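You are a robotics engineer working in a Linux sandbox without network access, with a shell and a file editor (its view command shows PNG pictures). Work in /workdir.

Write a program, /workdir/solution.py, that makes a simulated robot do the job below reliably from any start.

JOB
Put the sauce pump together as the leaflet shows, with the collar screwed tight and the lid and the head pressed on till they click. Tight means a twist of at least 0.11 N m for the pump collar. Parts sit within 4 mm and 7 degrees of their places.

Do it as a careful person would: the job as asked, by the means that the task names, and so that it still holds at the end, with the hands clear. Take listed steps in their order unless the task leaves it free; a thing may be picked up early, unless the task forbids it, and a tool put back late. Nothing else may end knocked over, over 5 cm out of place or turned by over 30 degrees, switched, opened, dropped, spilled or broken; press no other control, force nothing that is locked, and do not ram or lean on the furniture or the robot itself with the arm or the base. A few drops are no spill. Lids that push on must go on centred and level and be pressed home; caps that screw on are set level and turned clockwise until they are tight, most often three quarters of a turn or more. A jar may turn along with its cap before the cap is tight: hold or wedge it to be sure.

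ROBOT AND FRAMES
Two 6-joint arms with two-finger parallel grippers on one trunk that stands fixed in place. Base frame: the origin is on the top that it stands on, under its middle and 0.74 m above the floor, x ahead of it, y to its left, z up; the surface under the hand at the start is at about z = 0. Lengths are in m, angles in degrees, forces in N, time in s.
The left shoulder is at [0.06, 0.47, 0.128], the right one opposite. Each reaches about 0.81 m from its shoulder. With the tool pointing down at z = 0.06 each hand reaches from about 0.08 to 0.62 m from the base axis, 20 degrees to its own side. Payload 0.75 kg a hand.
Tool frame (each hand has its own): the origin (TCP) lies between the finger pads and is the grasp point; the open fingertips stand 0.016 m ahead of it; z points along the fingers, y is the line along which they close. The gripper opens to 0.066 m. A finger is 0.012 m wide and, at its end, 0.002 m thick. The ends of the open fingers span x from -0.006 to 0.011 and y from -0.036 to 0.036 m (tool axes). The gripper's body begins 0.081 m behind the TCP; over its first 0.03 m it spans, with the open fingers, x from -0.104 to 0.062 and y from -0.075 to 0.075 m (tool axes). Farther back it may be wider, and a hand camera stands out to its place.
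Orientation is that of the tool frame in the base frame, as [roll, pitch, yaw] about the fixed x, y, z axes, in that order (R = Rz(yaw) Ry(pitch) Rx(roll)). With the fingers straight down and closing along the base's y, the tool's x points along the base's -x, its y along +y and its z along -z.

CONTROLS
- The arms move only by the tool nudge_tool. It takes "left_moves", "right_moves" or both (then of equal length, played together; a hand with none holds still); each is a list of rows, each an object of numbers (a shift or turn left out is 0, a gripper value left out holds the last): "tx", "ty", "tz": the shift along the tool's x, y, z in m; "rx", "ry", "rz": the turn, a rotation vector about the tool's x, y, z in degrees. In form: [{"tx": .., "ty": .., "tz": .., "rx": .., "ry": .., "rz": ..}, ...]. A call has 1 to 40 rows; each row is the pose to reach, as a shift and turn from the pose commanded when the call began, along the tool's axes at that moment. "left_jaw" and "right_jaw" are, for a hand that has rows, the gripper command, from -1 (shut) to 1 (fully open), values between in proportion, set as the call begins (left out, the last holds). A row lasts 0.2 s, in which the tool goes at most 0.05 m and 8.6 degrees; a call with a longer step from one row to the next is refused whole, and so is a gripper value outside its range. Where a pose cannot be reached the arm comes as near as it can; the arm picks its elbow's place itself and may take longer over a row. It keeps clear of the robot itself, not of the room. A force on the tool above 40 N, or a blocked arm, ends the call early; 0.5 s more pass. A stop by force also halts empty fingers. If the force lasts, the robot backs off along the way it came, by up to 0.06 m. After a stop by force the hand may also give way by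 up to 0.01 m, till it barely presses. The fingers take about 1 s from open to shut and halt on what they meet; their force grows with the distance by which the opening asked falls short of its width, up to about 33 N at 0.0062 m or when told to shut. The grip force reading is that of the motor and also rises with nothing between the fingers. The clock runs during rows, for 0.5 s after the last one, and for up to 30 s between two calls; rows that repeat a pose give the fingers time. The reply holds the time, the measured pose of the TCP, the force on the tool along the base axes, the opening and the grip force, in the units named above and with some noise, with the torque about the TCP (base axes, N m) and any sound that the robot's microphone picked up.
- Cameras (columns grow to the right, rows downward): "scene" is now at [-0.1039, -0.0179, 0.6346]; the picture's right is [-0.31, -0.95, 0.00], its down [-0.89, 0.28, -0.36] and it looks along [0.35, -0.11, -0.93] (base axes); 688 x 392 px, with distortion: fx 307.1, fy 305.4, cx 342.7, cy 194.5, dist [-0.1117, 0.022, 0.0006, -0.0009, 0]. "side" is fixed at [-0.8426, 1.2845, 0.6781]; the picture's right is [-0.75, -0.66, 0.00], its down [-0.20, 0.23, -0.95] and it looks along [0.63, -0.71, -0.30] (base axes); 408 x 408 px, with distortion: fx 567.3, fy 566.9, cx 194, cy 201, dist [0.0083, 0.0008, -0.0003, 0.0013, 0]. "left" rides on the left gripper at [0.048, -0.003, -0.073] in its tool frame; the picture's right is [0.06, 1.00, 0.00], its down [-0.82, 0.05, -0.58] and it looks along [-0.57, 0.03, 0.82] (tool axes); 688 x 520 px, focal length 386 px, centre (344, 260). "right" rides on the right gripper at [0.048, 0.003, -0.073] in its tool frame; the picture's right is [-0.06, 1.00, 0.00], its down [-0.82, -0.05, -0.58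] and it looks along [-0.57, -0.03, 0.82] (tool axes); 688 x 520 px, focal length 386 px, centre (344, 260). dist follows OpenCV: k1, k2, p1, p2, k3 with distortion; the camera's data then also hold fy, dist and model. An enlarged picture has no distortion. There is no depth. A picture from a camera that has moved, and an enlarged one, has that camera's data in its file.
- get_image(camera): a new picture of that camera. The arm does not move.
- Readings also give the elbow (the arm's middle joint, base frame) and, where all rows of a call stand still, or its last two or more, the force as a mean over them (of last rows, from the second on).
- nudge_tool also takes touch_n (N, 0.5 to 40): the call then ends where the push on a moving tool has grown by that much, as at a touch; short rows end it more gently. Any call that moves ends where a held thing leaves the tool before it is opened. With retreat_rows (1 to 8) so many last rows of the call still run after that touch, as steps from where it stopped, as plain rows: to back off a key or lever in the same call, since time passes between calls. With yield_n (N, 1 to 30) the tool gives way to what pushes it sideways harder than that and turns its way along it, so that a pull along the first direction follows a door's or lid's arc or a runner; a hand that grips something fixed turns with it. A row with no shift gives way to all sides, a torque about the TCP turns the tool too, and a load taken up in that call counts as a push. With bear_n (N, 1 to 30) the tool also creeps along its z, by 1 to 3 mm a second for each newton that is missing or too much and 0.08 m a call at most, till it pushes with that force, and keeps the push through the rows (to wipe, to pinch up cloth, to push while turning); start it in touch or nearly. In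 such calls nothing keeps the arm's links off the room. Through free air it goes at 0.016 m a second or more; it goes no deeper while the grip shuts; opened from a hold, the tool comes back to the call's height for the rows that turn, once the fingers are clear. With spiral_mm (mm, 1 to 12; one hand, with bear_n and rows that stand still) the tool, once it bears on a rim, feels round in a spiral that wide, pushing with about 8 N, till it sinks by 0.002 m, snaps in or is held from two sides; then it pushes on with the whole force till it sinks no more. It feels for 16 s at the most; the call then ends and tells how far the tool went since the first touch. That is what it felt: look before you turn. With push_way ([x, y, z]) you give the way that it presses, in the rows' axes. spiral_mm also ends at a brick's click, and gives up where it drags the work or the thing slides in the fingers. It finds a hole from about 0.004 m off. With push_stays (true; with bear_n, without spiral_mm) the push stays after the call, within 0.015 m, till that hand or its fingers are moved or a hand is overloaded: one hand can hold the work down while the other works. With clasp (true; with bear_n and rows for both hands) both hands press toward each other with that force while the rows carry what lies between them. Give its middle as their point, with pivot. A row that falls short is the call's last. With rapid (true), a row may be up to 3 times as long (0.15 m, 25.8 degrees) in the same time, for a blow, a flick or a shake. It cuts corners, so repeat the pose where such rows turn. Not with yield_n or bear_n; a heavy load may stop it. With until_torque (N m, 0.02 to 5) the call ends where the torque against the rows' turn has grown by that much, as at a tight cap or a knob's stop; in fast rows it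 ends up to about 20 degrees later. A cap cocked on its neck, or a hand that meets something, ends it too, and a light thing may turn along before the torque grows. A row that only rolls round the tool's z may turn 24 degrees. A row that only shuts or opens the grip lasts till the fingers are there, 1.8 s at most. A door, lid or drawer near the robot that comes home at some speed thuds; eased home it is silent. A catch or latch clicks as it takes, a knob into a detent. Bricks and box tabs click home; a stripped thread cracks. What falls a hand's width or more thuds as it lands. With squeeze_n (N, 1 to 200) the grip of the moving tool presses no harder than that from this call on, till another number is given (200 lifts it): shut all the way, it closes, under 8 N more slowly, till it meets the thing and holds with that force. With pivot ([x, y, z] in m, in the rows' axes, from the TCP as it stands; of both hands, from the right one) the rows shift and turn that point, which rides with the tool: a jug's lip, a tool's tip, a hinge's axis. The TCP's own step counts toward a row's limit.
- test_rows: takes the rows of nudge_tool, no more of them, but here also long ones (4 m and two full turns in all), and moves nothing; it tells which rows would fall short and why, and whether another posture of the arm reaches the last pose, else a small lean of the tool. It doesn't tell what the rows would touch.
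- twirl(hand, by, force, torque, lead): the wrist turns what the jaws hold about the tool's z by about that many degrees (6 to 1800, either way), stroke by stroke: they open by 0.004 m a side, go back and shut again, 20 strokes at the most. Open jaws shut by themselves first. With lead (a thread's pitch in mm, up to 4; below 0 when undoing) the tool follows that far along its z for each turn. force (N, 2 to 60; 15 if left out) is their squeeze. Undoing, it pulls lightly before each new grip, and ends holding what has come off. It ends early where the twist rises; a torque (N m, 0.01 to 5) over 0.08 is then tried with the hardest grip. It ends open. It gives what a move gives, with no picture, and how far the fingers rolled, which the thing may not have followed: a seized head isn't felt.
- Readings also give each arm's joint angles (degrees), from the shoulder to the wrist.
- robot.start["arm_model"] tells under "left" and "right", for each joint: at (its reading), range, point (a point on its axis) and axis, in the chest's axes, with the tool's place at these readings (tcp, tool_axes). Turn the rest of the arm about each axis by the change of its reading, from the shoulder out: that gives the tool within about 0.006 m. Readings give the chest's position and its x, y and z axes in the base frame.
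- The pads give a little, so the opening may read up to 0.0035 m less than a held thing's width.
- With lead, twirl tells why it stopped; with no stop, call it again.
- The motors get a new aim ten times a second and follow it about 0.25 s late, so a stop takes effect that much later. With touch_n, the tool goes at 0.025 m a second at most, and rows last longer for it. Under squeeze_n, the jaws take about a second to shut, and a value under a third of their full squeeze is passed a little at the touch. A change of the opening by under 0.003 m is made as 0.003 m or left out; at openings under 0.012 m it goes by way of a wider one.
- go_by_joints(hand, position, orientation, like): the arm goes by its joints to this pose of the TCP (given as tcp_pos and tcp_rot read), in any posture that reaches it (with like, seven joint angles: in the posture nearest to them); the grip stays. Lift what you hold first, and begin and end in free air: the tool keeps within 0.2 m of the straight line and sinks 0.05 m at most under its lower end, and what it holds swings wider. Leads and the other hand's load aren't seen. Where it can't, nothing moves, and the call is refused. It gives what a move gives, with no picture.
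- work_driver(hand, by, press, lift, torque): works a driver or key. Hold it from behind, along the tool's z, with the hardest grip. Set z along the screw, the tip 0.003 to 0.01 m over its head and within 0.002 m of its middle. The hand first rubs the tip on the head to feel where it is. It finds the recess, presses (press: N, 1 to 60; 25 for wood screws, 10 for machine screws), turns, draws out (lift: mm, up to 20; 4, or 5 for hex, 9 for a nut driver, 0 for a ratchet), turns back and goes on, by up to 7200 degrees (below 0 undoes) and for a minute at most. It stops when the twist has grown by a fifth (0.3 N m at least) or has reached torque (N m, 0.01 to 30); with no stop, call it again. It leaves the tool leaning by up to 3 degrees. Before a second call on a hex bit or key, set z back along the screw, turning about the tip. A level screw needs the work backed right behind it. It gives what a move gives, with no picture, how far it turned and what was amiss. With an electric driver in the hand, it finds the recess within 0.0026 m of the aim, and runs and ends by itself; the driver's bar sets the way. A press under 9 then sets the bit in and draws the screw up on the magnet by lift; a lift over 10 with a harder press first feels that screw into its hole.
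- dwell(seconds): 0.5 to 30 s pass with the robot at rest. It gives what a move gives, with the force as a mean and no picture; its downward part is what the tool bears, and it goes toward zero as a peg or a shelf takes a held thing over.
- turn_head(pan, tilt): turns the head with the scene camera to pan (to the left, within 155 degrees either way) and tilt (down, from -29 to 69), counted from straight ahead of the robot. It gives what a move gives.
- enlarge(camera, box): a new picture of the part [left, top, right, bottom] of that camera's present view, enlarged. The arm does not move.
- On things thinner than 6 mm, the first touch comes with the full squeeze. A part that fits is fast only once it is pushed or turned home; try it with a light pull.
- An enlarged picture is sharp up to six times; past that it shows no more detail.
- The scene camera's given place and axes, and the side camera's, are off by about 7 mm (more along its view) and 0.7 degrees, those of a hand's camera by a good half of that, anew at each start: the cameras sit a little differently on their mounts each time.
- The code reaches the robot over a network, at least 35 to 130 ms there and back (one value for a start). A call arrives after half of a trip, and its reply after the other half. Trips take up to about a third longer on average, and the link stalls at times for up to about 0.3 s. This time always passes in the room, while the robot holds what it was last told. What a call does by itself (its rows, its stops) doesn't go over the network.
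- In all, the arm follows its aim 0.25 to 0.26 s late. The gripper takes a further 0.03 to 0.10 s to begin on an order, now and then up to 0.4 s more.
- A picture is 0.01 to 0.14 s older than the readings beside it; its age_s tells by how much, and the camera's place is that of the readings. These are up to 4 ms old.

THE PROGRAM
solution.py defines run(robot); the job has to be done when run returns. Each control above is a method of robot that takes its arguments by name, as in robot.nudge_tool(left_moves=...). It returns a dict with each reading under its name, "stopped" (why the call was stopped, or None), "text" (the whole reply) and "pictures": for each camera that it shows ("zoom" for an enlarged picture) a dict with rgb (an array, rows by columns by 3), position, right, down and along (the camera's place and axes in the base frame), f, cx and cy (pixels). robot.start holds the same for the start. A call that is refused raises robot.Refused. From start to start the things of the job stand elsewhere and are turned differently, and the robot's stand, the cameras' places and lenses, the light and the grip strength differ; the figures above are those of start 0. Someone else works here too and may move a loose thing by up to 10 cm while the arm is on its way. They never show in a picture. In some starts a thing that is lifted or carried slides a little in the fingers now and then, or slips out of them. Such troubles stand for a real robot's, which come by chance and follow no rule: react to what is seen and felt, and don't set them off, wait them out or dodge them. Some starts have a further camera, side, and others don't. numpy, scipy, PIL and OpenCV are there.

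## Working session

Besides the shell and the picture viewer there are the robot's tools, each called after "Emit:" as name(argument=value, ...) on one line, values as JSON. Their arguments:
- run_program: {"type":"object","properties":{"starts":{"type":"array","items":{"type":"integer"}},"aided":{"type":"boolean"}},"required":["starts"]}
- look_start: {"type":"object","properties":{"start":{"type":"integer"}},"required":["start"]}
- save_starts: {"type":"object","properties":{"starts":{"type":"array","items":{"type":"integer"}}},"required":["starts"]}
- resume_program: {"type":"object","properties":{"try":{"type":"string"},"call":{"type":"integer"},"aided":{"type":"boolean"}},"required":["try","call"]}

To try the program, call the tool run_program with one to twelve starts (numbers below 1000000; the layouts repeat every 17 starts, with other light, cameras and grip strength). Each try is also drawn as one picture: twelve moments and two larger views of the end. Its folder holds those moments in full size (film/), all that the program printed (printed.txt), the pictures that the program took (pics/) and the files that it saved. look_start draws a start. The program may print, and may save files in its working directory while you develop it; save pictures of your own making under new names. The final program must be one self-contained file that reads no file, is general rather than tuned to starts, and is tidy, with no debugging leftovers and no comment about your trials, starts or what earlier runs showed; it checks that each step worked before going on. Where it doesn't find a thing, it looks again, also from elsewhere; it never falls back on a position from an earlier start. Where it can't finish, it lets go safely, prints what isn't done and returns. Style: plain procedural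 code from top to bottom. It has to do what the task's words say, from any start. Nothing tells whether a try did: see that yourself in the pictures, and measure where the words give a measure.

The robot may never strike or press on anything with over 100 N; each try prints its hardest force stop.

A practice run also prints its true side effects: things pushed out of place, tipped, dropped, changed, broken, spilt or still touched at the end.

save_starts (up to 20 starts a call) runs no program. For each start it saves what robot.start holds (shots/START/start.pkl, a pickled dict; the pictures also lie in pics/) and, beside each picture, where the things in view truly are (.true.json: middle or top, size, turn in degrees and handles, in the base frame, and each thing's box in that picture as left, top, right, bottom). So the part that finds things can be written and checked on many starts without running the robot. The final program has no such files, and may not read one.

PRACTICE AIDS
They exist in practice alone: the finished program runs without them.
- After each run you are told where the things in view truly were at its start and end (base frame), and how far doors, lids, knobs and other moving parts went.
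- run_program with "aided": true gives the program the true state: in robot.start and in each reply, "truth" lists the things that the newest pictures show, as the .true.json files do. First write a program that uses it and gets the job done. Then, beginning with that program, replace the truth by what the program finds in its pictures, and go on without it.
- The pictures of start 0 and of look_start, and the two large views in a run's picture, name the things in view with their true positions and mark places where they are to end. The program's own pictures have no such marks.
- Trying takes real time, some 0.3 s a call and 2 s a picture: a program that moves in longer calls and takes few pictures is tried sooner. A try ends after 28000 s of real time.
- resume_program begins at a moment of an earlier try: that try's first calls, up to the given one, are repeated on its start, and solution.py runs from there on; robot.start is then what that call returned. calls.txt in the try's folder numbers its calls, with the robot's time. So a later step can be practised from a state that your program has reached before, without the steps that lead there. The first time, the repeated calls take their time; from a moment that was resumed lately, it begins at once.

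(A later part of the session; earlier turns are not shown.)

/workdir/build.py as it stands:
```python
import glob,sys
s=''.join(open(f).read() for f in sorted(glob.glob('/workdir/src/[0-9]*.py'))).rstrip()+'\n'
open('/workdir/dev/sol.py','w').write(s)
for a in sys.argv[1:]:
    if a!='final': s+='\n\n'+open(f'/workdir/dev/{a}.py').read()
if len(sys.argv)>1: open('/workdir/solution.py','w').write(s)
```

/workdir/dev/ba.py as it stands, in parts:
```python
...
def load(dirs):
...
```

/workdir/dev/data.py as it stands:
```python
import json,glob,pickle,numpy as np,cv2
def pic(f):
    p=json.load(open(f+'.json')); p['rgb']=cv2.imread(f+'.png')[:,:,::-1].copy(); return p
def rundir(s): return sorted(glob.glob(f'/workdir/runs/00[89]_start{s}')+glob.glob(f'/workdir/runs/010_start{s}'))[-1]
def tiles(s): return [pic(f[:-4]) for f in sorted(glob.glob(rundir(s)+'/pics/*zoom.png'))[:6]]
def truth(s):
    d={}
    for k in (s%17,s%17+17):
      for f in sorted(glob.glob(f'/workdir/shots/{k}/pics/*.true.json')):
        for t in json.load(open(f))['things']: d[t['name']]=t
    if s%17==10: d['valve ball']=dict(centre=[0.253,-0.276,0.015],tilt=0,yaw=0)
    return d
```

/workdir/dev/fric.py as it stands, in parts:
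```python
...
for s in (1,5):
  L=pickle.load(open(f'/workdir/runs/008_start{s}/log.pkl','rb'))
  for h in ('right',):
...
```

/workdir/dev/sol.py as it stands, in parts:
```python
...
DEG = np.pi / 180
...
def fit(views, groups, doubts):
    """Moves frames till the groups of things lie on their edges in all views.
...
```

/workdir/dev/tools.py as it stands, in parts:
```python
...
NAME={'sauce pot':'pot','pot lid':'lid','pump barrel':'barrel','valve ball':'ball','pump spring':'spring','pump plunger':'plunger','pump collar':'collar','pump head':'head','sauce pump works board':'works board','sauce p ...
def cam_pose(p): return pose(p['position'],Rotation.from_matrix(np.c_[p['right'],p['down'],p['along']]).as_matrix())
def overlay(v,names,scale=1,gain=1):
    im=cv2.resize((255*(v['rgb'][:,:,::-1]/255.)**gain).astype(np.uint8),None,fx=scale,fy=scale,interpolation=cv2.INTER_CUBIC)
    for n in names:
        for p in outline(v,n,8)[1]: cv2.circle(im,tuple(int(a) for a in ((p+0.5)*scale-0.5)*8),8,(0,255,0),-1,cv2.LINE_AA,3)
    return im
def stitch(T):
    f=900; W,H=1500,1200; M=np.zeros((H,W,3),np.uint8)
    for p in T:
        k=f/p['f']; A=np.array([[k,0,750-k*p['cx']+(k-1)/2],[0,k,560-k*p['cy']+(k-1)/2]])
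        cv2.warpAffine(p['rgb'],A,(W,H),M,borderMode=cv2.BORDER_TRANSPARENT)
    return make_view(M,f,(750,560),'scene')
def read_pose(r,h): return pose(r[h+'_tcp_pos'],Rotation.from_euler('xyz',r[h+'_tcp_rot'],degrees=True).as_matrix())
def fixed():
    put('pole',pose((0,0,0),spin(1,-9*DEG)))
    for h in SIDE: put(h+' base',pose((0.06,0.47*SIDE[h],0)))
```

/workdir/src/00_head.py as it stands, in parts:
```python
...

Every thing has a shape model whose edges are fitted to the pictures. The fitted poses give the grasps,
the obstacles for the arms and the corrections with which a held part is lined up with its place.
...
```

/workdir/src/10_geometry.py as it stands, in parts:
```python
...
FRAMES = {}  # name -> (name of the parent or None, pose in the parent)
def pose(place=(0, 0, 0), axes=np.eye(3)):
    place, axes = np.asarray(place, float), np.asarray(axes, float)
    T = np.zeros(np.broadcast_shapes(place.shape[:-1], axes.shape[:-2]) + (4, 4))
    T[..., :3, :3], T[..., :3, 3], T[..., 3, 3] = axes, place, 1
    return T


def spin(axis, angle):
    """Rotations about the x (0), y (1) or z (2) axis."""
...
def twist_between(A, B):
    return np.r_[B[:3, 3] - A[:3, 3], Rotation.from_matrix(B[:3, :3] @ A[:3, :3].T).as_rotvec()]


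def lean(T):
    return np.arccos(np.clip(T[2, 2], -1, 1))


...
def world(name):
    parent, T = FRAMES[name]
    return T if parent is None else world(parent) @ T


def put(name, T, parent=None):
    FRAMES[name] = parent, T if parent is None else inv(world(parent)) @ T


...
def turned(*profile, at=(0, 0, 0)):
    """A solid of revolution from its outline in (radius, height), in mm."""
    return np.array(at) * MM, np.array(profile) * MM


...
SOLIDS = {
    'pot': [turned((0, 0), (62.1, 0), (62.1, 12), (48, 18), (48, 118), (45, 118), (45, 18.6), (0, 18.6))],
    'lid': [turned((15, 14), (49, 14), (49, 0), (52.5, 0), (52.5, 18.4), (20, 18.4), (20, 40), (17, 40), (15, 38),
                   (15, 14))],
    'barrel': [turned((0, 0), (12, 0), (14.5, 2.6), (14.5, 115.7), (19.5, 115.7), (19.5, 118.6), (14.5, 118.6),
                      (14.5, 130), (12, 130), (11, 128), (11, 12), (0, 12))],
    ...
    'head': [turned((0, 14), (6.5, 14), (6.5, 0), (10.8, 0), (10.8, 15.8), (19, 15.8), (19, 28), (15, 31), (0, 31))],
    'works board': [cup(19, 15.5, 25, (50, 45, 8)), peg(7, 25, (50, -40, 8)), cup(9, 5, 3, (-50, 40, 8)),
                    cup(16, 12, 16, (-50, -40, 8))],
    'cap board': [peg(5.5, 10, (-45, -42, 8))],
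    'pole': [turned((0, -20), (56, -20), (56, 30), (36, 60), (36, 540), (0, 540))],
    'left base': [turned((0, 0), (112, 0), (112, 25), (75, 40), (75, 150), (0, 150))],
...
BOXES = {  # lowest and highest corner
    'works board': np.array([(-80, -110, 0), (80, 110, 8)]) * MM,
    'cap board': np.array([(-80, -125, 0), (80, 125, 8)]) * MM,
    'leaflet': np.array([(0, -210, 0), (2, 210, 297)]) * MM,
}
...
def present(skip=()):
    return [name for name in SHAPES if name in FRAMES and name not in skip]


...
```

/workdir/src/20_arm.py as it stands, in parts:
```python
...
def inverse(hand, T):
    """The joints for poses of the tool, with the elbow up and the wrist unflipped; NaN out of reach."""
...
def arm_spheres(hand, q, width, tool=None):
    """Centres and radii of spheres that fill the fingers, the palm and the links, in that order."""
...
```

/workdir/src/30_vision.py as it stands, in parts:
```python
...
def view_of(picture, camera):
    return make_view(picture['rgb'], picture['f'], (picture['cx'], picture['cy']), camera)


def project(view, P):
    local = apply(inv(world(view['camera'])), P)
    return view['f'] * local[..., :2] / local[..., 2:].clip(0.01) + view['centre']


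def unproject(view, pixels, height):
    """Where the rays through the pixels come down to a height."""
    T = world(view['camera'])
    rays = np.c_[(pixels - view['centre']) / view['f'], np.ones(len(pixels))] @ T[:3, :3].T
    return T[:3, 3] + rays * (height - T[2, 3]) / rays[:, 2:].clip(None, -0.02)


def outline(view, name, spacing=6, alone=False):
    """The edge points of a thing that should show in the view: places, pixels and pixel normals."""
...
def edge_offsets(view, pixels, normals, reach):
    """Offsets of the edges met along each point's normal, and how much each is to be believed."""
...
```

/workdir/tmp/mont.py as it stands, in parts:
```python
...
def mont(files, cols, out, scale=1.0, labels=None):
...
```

View /workdir/tmp/a.png

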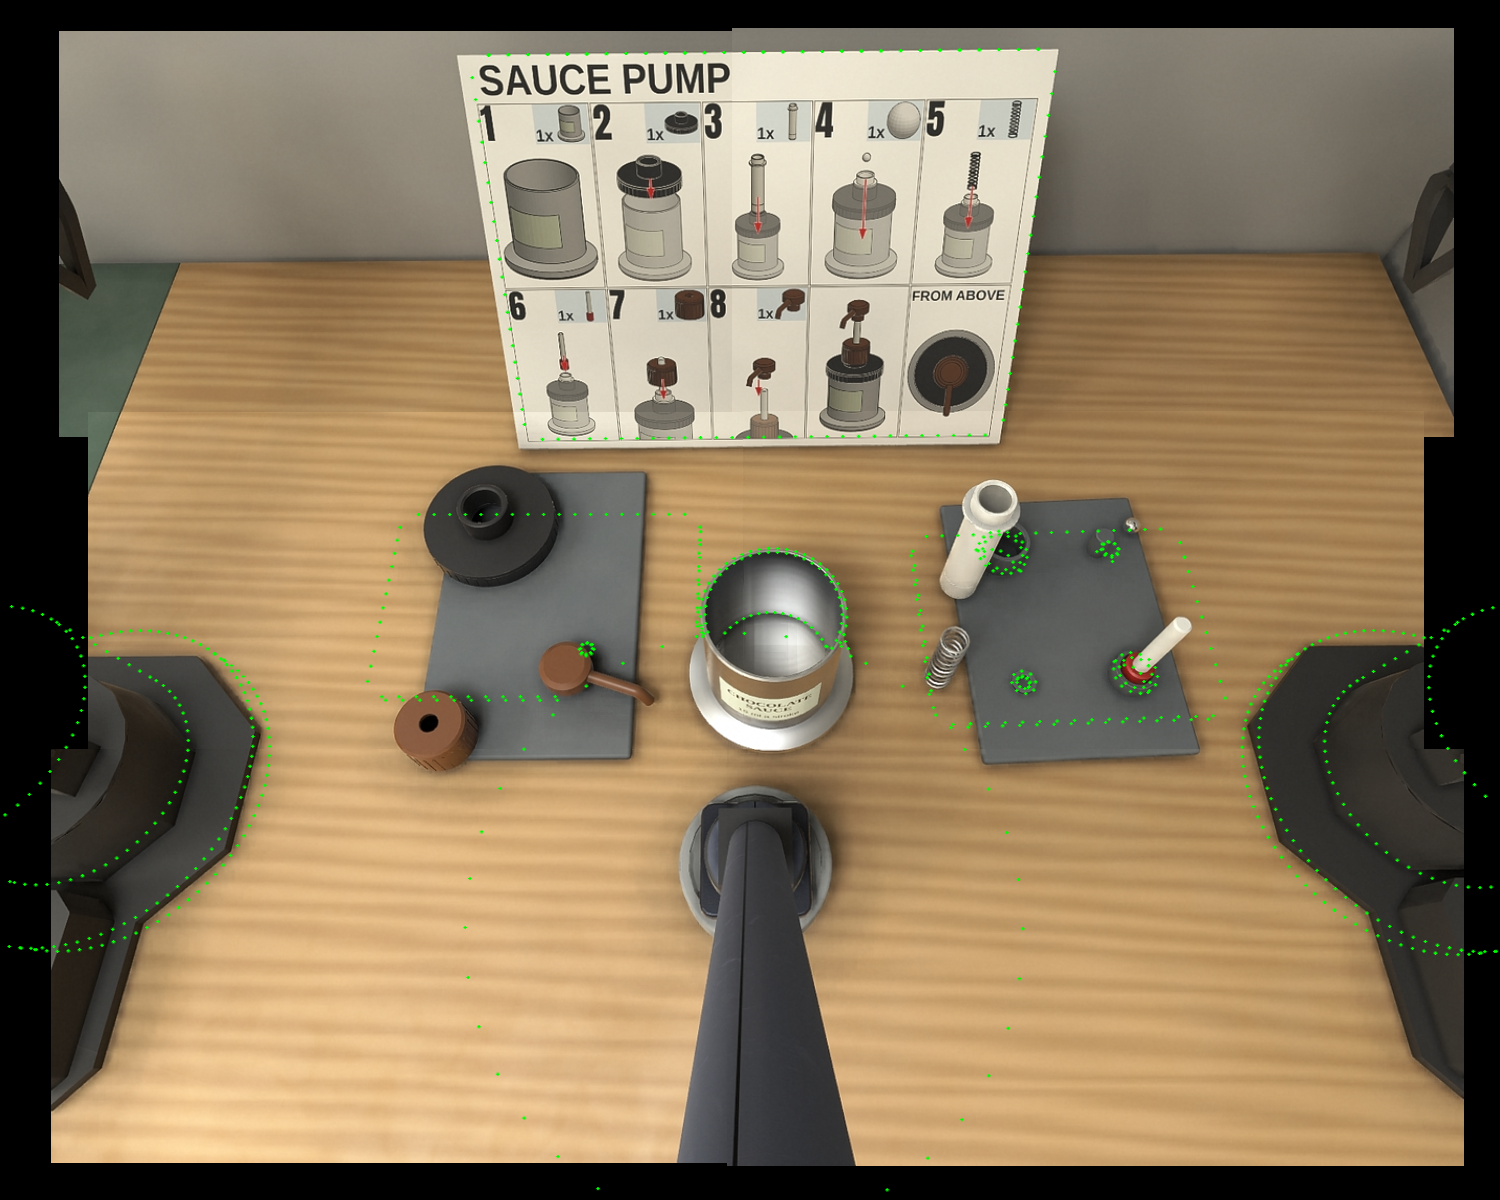

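View /workdir/tmp/b.png

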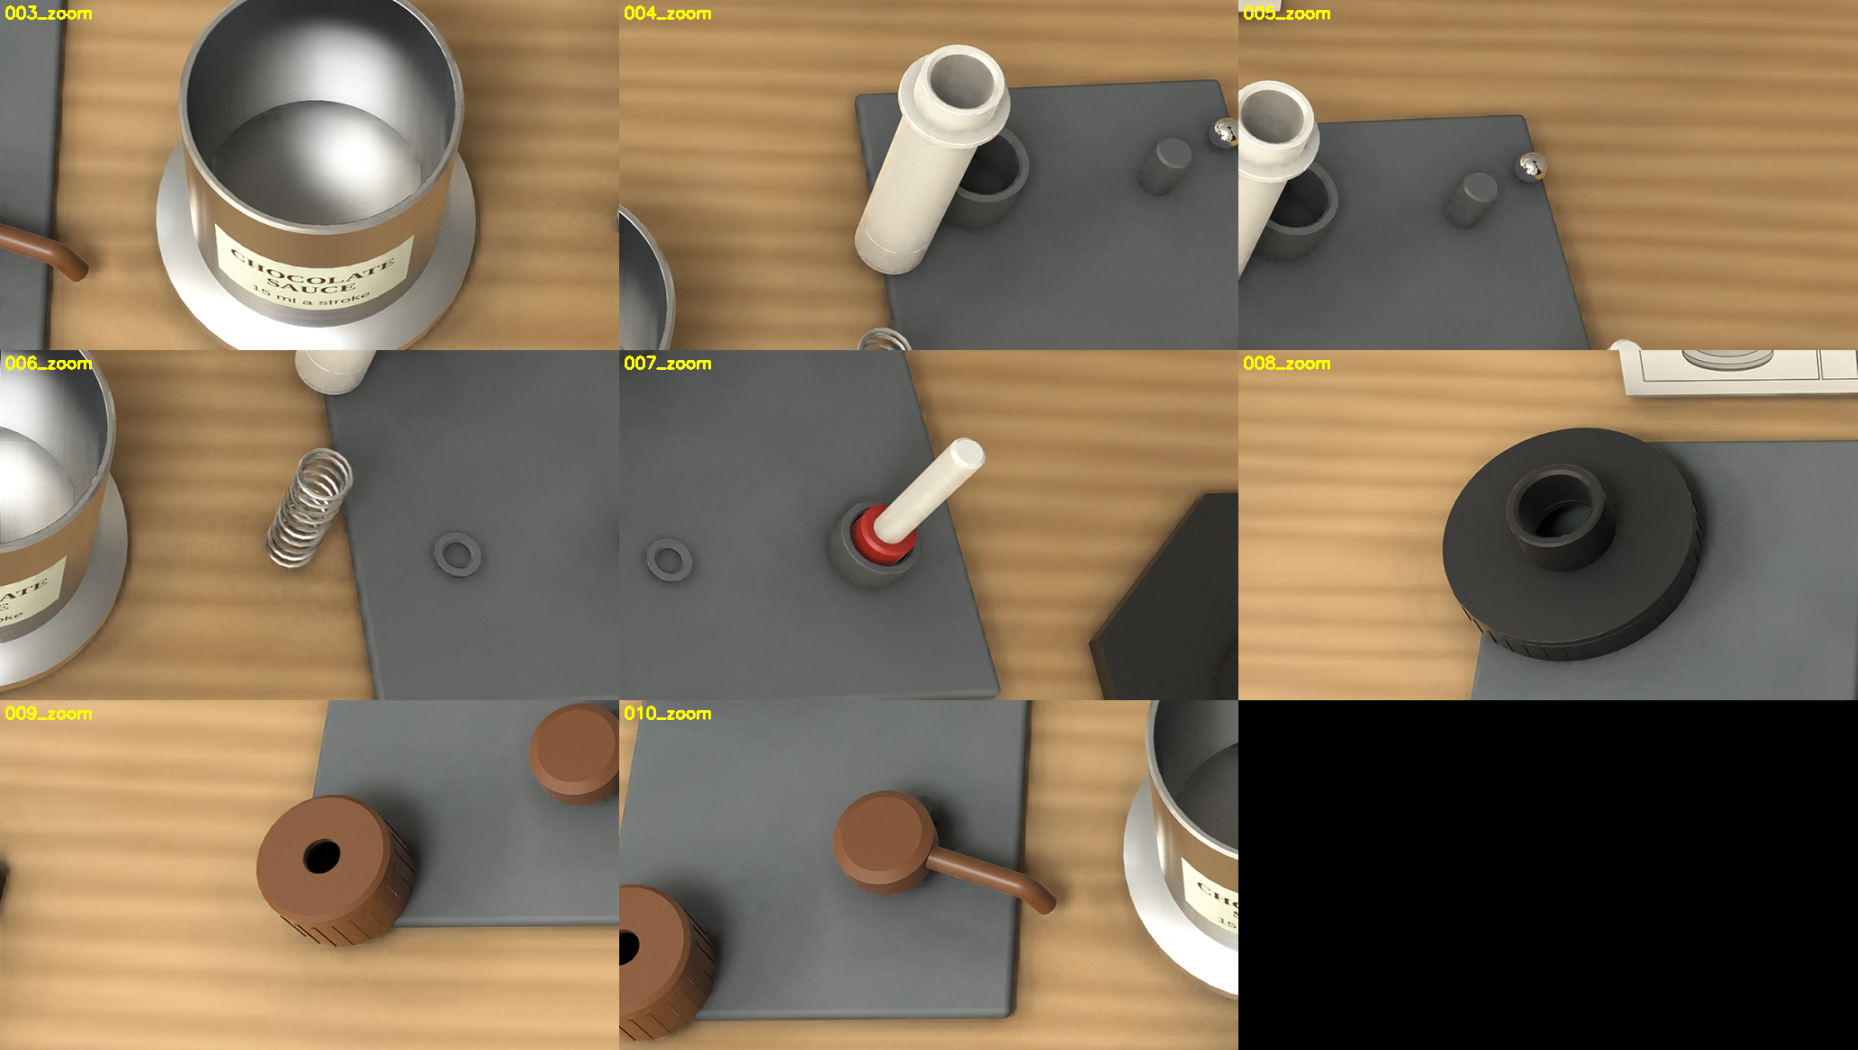

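```bash
cd /workdir; python3 - <<'EOF'
s=open('src/10_geometry.py').read()
s=s.replace("[(-80, -110, 0), (80, 110, 8)]","[(-110, -80, 0), (110, 80, 8)]").replace("[(-80, -125, 0), (80, 125, 8)]","[(-125, -80, 0), (125, 80, 8)]")
s=s.replace("turned((0, -20), (56, -20), (56, 30), (36, 60), (36, 540), (0, 540))","turned((0, -20), (57, -20), (57, 25), (28, 60), (24, 520), (0, 520))")
open('src/10_geometry.py','w').write(s)
s=open('dev/tools.py').read(); open('dev/tools.py','w').write(s.replace('-9*DEG','-11*DEG'))
EOF
python3 build.py; cat > dev/t2.py <<'EOF'
from tools import *
import time
V=[]
for s in (13,0,1,5,7,9,12,15,16,8):
    FRAMES.clear(); T=tiles(s); tr={NAME[k]:v for k,v in truth(s).items() if k in NAME}
    put('scene',cam_pose(T[0])); v=stitch(T)
    for n in ('pot','works board','cap board'): put(n,pose([*tr[n]['centre'][:2],0],spin(2,(tr[n]['yaw']+90)*DEG)))
    q=fit([v],[['pot','works board','cap board']],{'scene':(7,0.7)})
    q=fit([v],[['pot'],['works board'],['cap board']],{'scene':(3,0.3),**{n:((0.4,0.4,0),(0,0,0.4)) for n in ('pot','works board','cap board')}})
    c=tr['leaflet']['centre']; put('leaflet',pose([c[0]-0.096,c[1],0],spin(2,(tr['leaflet']['yaw']+90)*DEG)@spin(1,27*DEG)))
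    ql=fit([v],[['leaflet']],{'leaflet':((3,3,1),(0,2,1))})
    print(s,q,twist_between(cam_pose(T[0]),world('scene'))*[1e3,1e3,1e3,57,57,57],ql,(world('leaflet')[:3,3]-c)*1000,np.degrees(lean(world('leaflet'))).round(1))
    V.append((v,dict(FRAMES)))
def score(n,k):
    out=0; old=SOLIDS[n]; SOLIDS[n]=[old[k]]; box=BOXES.pop(n)
    for v,F in V:
        FRAMES.clear(); FRAMES.update(F); P,p,nr=outline(v,n,2); at,w=edge_offsets(v,p,nr,3); out+=(w*np.exp(-0.5*(at/0.8)**2)).max(1).mean()
    SOLIDS[n]=old; BOXES[n]=box; return out/len(V)
from scipy.optimize import minimize
for n,k,f,x0 in (('works board',0,cup,[19,15.5,20,58,40]),('works board',1,peg,[7,25,58,-40]),('works board',2,cup,[9,5,3,-50,40]),('works board',3,cup,[16,12,16,-50,-40]),('cap board',0,peg,[5.5,10,-45,-42])):
    def c(x):
        SOLIDS[n][k]=f(*x[:-2],(x[-2],x[-1],8)); return -score(n,k)
    x0=np.array(x0,float); best=min(((c(x0+np.r_[np.zeros(len(x0)-2),dx,dy]),dx,dy) for dx in range(-4,7,2) for dy in (-2,0,2)))
    x0[-2:]+=best[1:]
    r=minimize(c,x0,method='Nelder-Mead',options=dict(initial_simplex=np.r_[[x0],x0+1.5*np.eye(len(x0))],maxfev=200)); c(r.x); print(n,k,r.x,r.fun)
v,F=V[0]; FRAMES.update(F); fixed()
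im=overlay(v,present()); cv2.imwrite('/workdir/tmp/a.png',im[400:1000,350:1300])
L=pickle.load(open(rundir(1)+'/log.pkl','rb')); ims=[]
for e in L:
    if e['tag']=='grip':
        p=e['r']['pictures']['zoom']; put('scene',cam_pose(p)); v=view_of(p,'scene'); q=inverse('right',read_pose(e['state'],'right'))+np.radians([-0.55,0,-0.4,0.15,1.5,-3.4])
        C,R=arm_spheres('right',q,0.066); im=(255*(v['rgb'][:,:,::-1]/255.)**0.6).astype(np.uint8).copy()
        for c,r in zip(C,R): cv2.circle(im,tuple(int(a) for a in project(v,c)),int(r*v['f']/norm(c-world('scene')[:3,3])),(0,255,0),1)
        ims.append(im)
mont(ims,2,'/workdir/tmp/b.png')
EOF
cd dev; python3 t2.py
```

```text
13 [[0.75 0.41 0.55]] [-9.87  1.47 14.22  0.28 -0.07 -0.39] [[0.87]] [ -85.08    5.39 -129.44] 30.8
0 [[0.72 0.49 0.62]] [ 2.19  1.73  3.48 -0.49 -0.1  -0.55] [[0.85]] [ -84.27    2.98 -129.03] 30.8
1 [[0.7  0.47 0.55]] [ 6.68  1.72 -6.98 -0.35 -0.8   0.13] [[0.68]] [ -90.43   -2.45 -132.  ] 26.8
5 [[0.76 0.44 0.58]] [ 1.21 -1.87 -0.34  0.43 -0.4   0.2 ] [[0.56]] [ -94.05  -10.23 -132.57] 28.7Traceback (most recent call last):
  File "/workdir/dev/t2.py", line 7, in <module>
    for n in ('pot','works board','cap board'): put(n,pose([*tr[n]['centre'][:2],0],spin(2,(tr[n]['yaw']+90)*DEG)))
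                                                             ~~^^^
KeyError: 'cap board'
```

View /workdir/tmp/a.png

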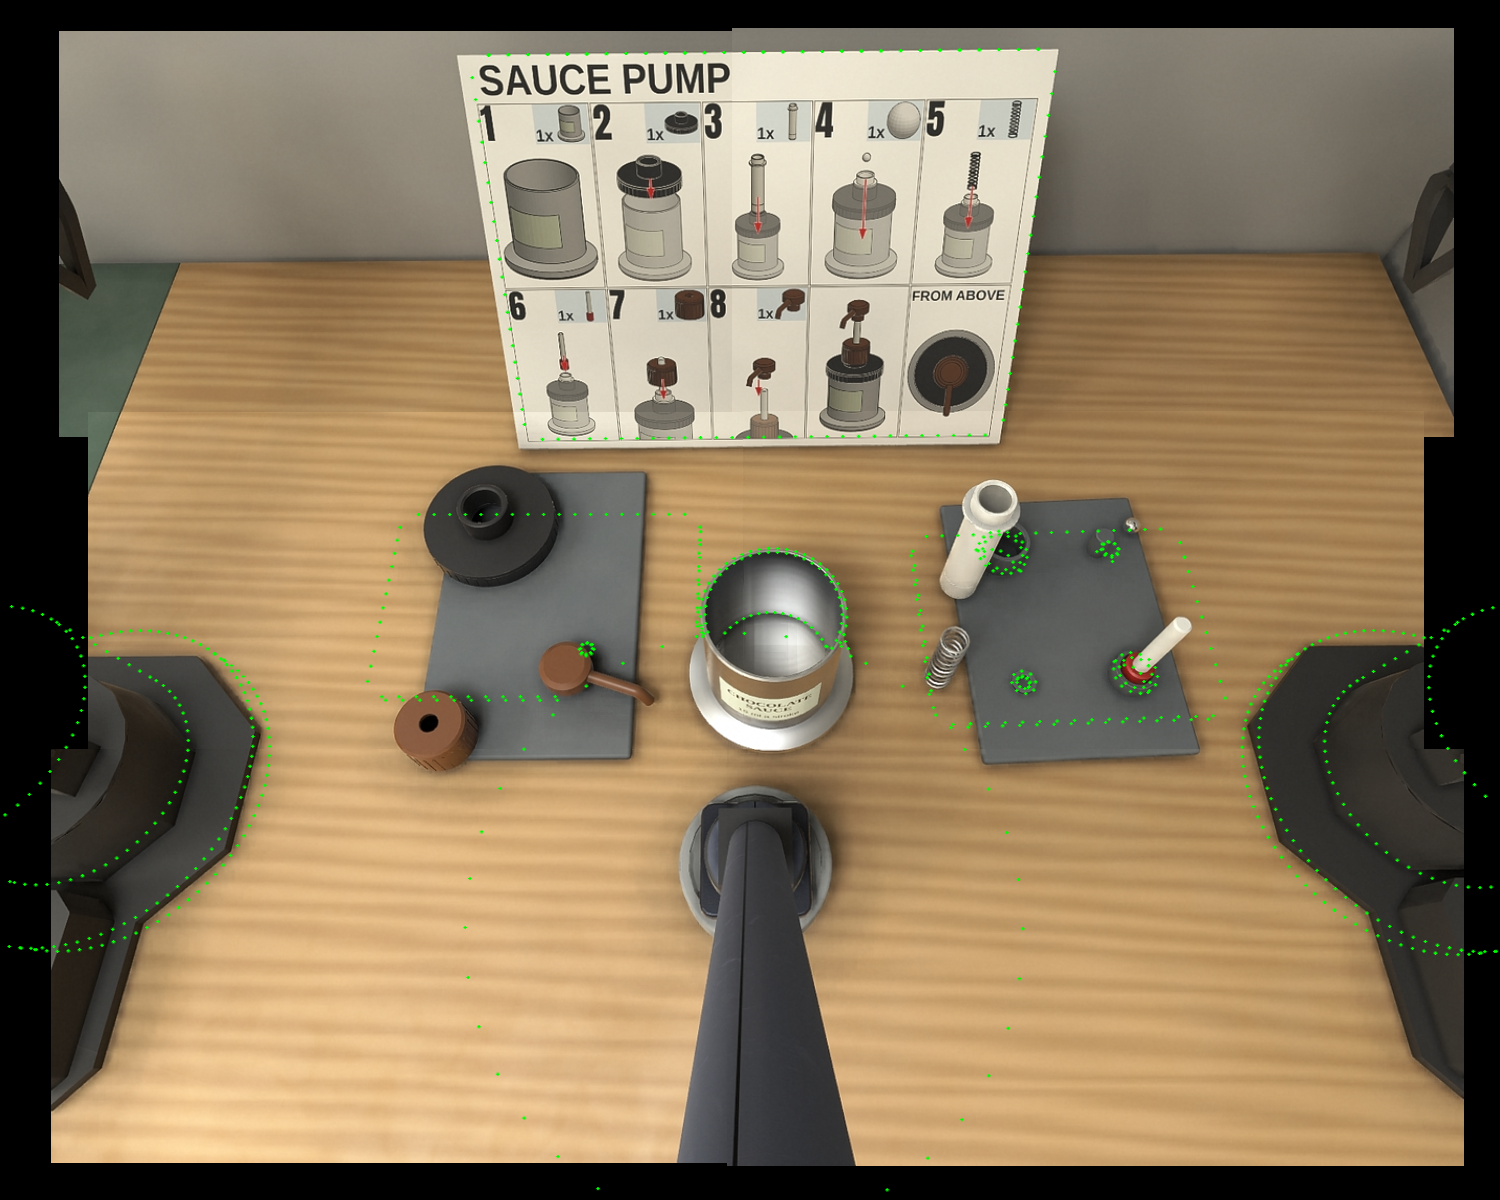

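View /workdir/tmp/b.png

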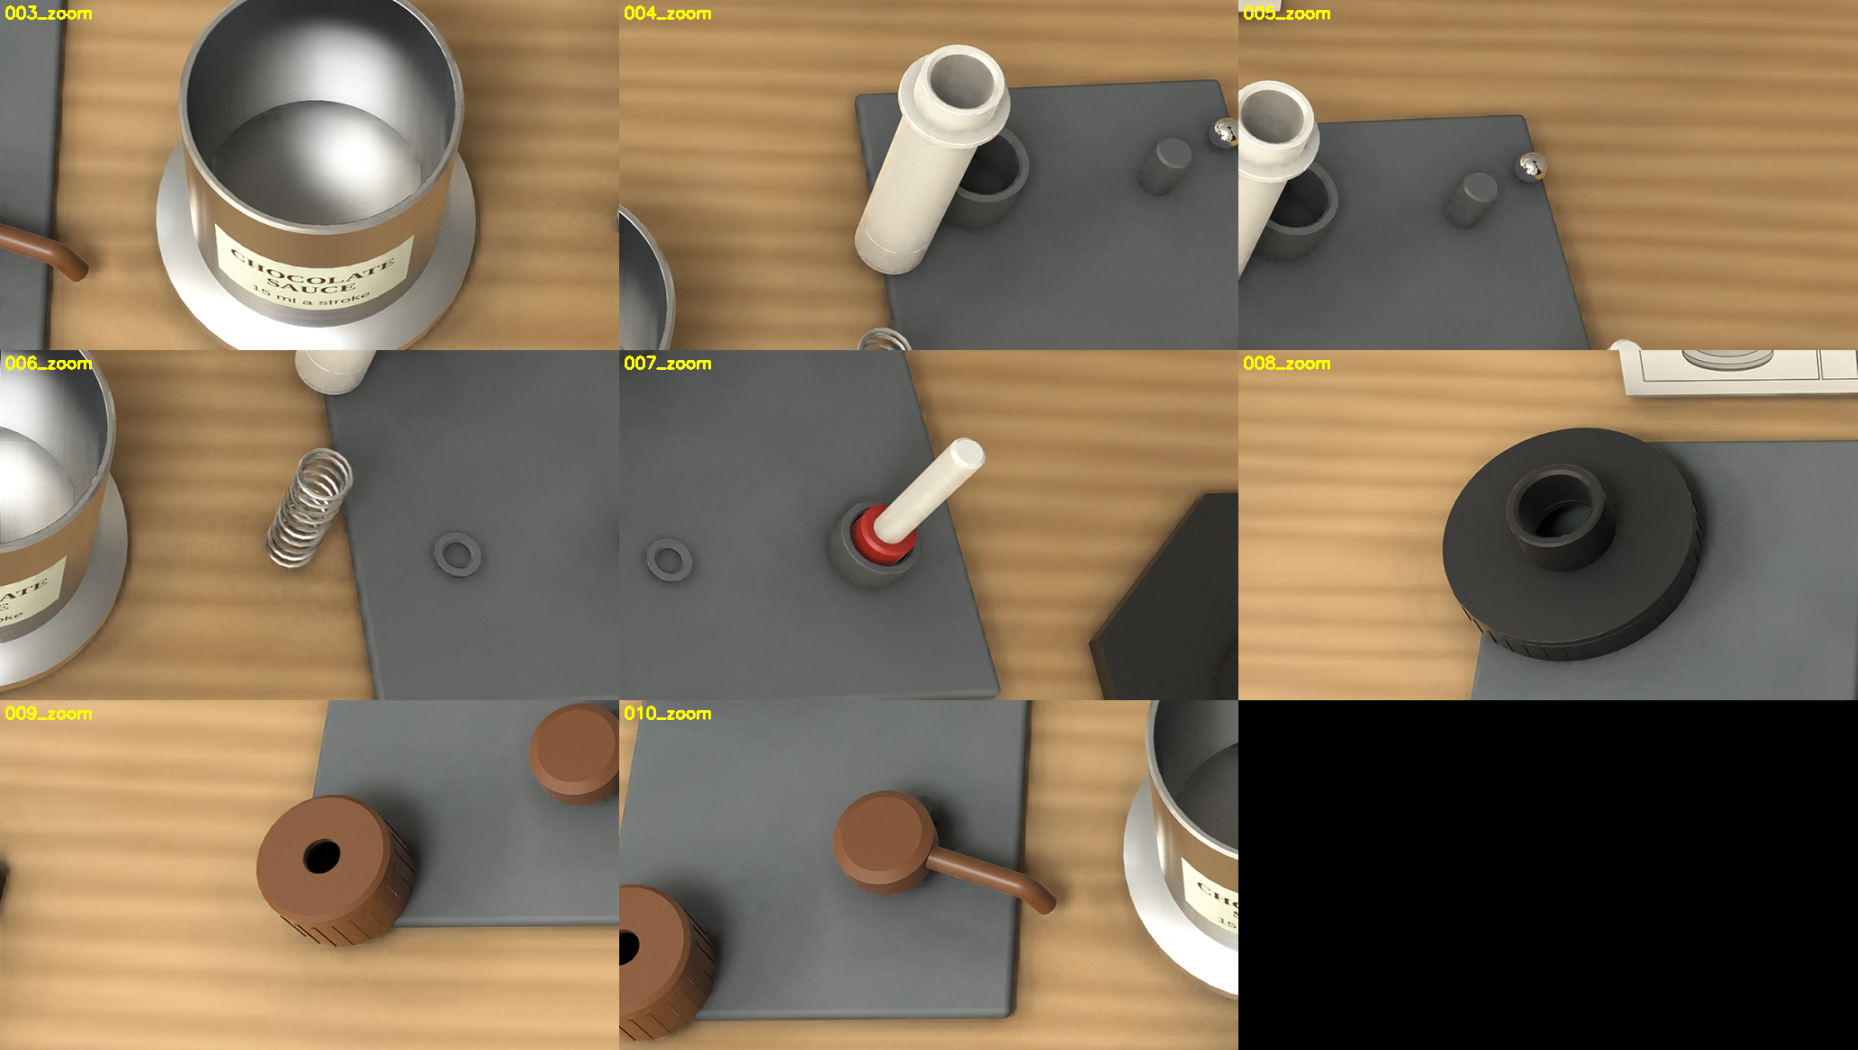

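```bash
cd /workdir/dev; sed -i "s/    if s%17==10:/    if s%17==7: d['sauce pump cap board']=dict(centre=[0.155,0.17,0.009],tilt=0,yaw=-90); d['sauce pump leaflet']=dict(centre=[0.401,-0.036,0.133],tilt=0,yaw=-90)\n    if s%17==10: d['sauce pump leaflet']=dict(centre=[0.5,-0.0,0.133],tilt=0,yaw=-90)\n    if s%17==10:/" data.py; sed -i 's/    ql=fit.*/    BOXES["leaflet"][1,2]=0.285; put("leaflet",world("leaflet")@pose((0,0,0.003),spin(1,-2*DEG))); ql=fit([v],[["leaflet"]],{"leaflet":((3,3,2),(0,2,1))})/' t2.py; python3 t2.py
```

```text
13 [[0.75 0.41 0.55]] [-9.87  1.47 14.22  0.28 -0.07 -0.39] [[0.59]] [ -96.7     0.81 -133.8 ] 20.2
0 [[0.72 0.48 0.62]] [ 2.22  1.69  3.45 -0.49 -0.1  -0.55] [[0.53]] [ -95.87   -0.73 -127.11] 29.2
1 [[0.7  0.47 0.55]] [ 6.71  1.84 -7.03 -0.35 -0.8   0.13] [[0.72]] [-103.8     2.61 -138.73] 29.3
5 [[0.76 0.44 0.58]] [ 1.17 -1.86 -0.33  0.43 -0.41  0.21] [[0.57]] [ -93.71  -10.97 -129.7 ] 27.4
7 [[0.72 0.44 0.52]] [ 0.8  -4.93 -1.78 -0.11  0.62 -0.03] [[0.58]] [ -96.61   -0.14 -132.82] 20.7
9 [[0.73 0.5  0.65]] [-4.39 -4.19  2.42 -0.32 -0.5   0.1 ] [[0.7]] [ -96.98   -2.2  -131.47] 27.9
12 [[0.73 0.49 0.63]] [ 0.07 -2.73 19.54  0.39  0.66 -0.3 ] [[0.55]] [ -97.3     0.21 -134.62] 20.1
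15 [[0.74 0.44 0.66]] [ 2.07  6.66 -0.28  0.3  -0.08  0.2 ] [[0.48]] [ -95.94    3.42 -127.57] 29.3
16 [[0.73 0.45 0.59]] [-5.75 -3.02  1.31  0.86  0.03  0.12] [[0.77]] [ -93.99    2.79 -127.9 ] 27.2
8 [[0.73 0.43 0.58]] [ 0.02 -2.61 10.63 -0.73  0.25 -0.58] [[0.49]] [ -96.36   -0.34 -127.23] 29.3
works board 0 [19.53 15.62 19.97 63.42 38.64] -0.4475377822269289
works board 1 [  7.15  25.34  60.16 -40.1 ] -0.4929734542846444
works board 2 [  8.58   5.57   1.08 -49.26  39.63] -0.6113725772782637
works board 3 [ 15.71  12.18  17.97 -49.98 -40.13] -0.38579942608183454
cap board 0 [  5.1   10.45 -45.12 -41.33] -0.33495105458905117
```

```bash
cd /workdir/dev; python3 - <<'EOF'
s=open('t2.py').read()
s=s.replace("[19,15.5,20,58,40]","[19,15.5,25,60,40]").replace("for dx in range(-4,7,2) for dy in (-2,0,2)","for dx in (0,) for dy in (0,)").replace("[7,25,58,-40]","[7,25,60,-40]").replace("[9,5,3,-50,40]","[8.5,5.5,2,-50,40]").replace("[16,12,16,-50,-40]","[15.7,12,18,-50,-40]").replace("    print(s,q,tw","    if 0: print(s,q,tw")
s=s.replace("im=overlay(v,present()); cv2.imwrite('/workdir/tmp/a.png',im[400:1000,350:1300])","""im=overlay(v,present(),2)[940:1560,1840:2450]
C=world('scene')[:3,3]
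for a,b in (((519,447),(1000,442)),((457,55),(1058,49))):
    P=unproject(v,np.array([a,b],float),0); P=C+(P-C)*0.42/norm(P[0]-P[1]); print(P*1000)
keep=im""").replace("mont(ims,2,'/workdir/tmp/b.png')","mont([keep[::1][:389*2]]+[np.vstack(ims[:2]),np.vstack(ims[2:])],3,'/workdir/tmp/b.png')")
open('t2.py','w').write(s)
EOF
python3 t2.py
```

```text
works board 0 [19.45 15.46 24.92 60.29 40.18] -0.5422220267959695
works board 1 [  7.15  25.34  60.16 -40.1 ] -0.4929734542846444
works board 2 [  8.45   5.61   0.81 -49.28  39.64] -0.6084541057964639
works board 3 [ 15.65  12.19  18.19 -50.11 -40.07] -0.38712988185490244
cap board 0 [  5.1   10.45 -45.12 -41.33] -0.33495105458905117
[[ 354.83  203.33    9.35]
 [ 356.12 -216.67    9.35]]
[[ 505.9   204.3   267.2 ]
 [ 506.86 -215.7   267.2 ]]
```

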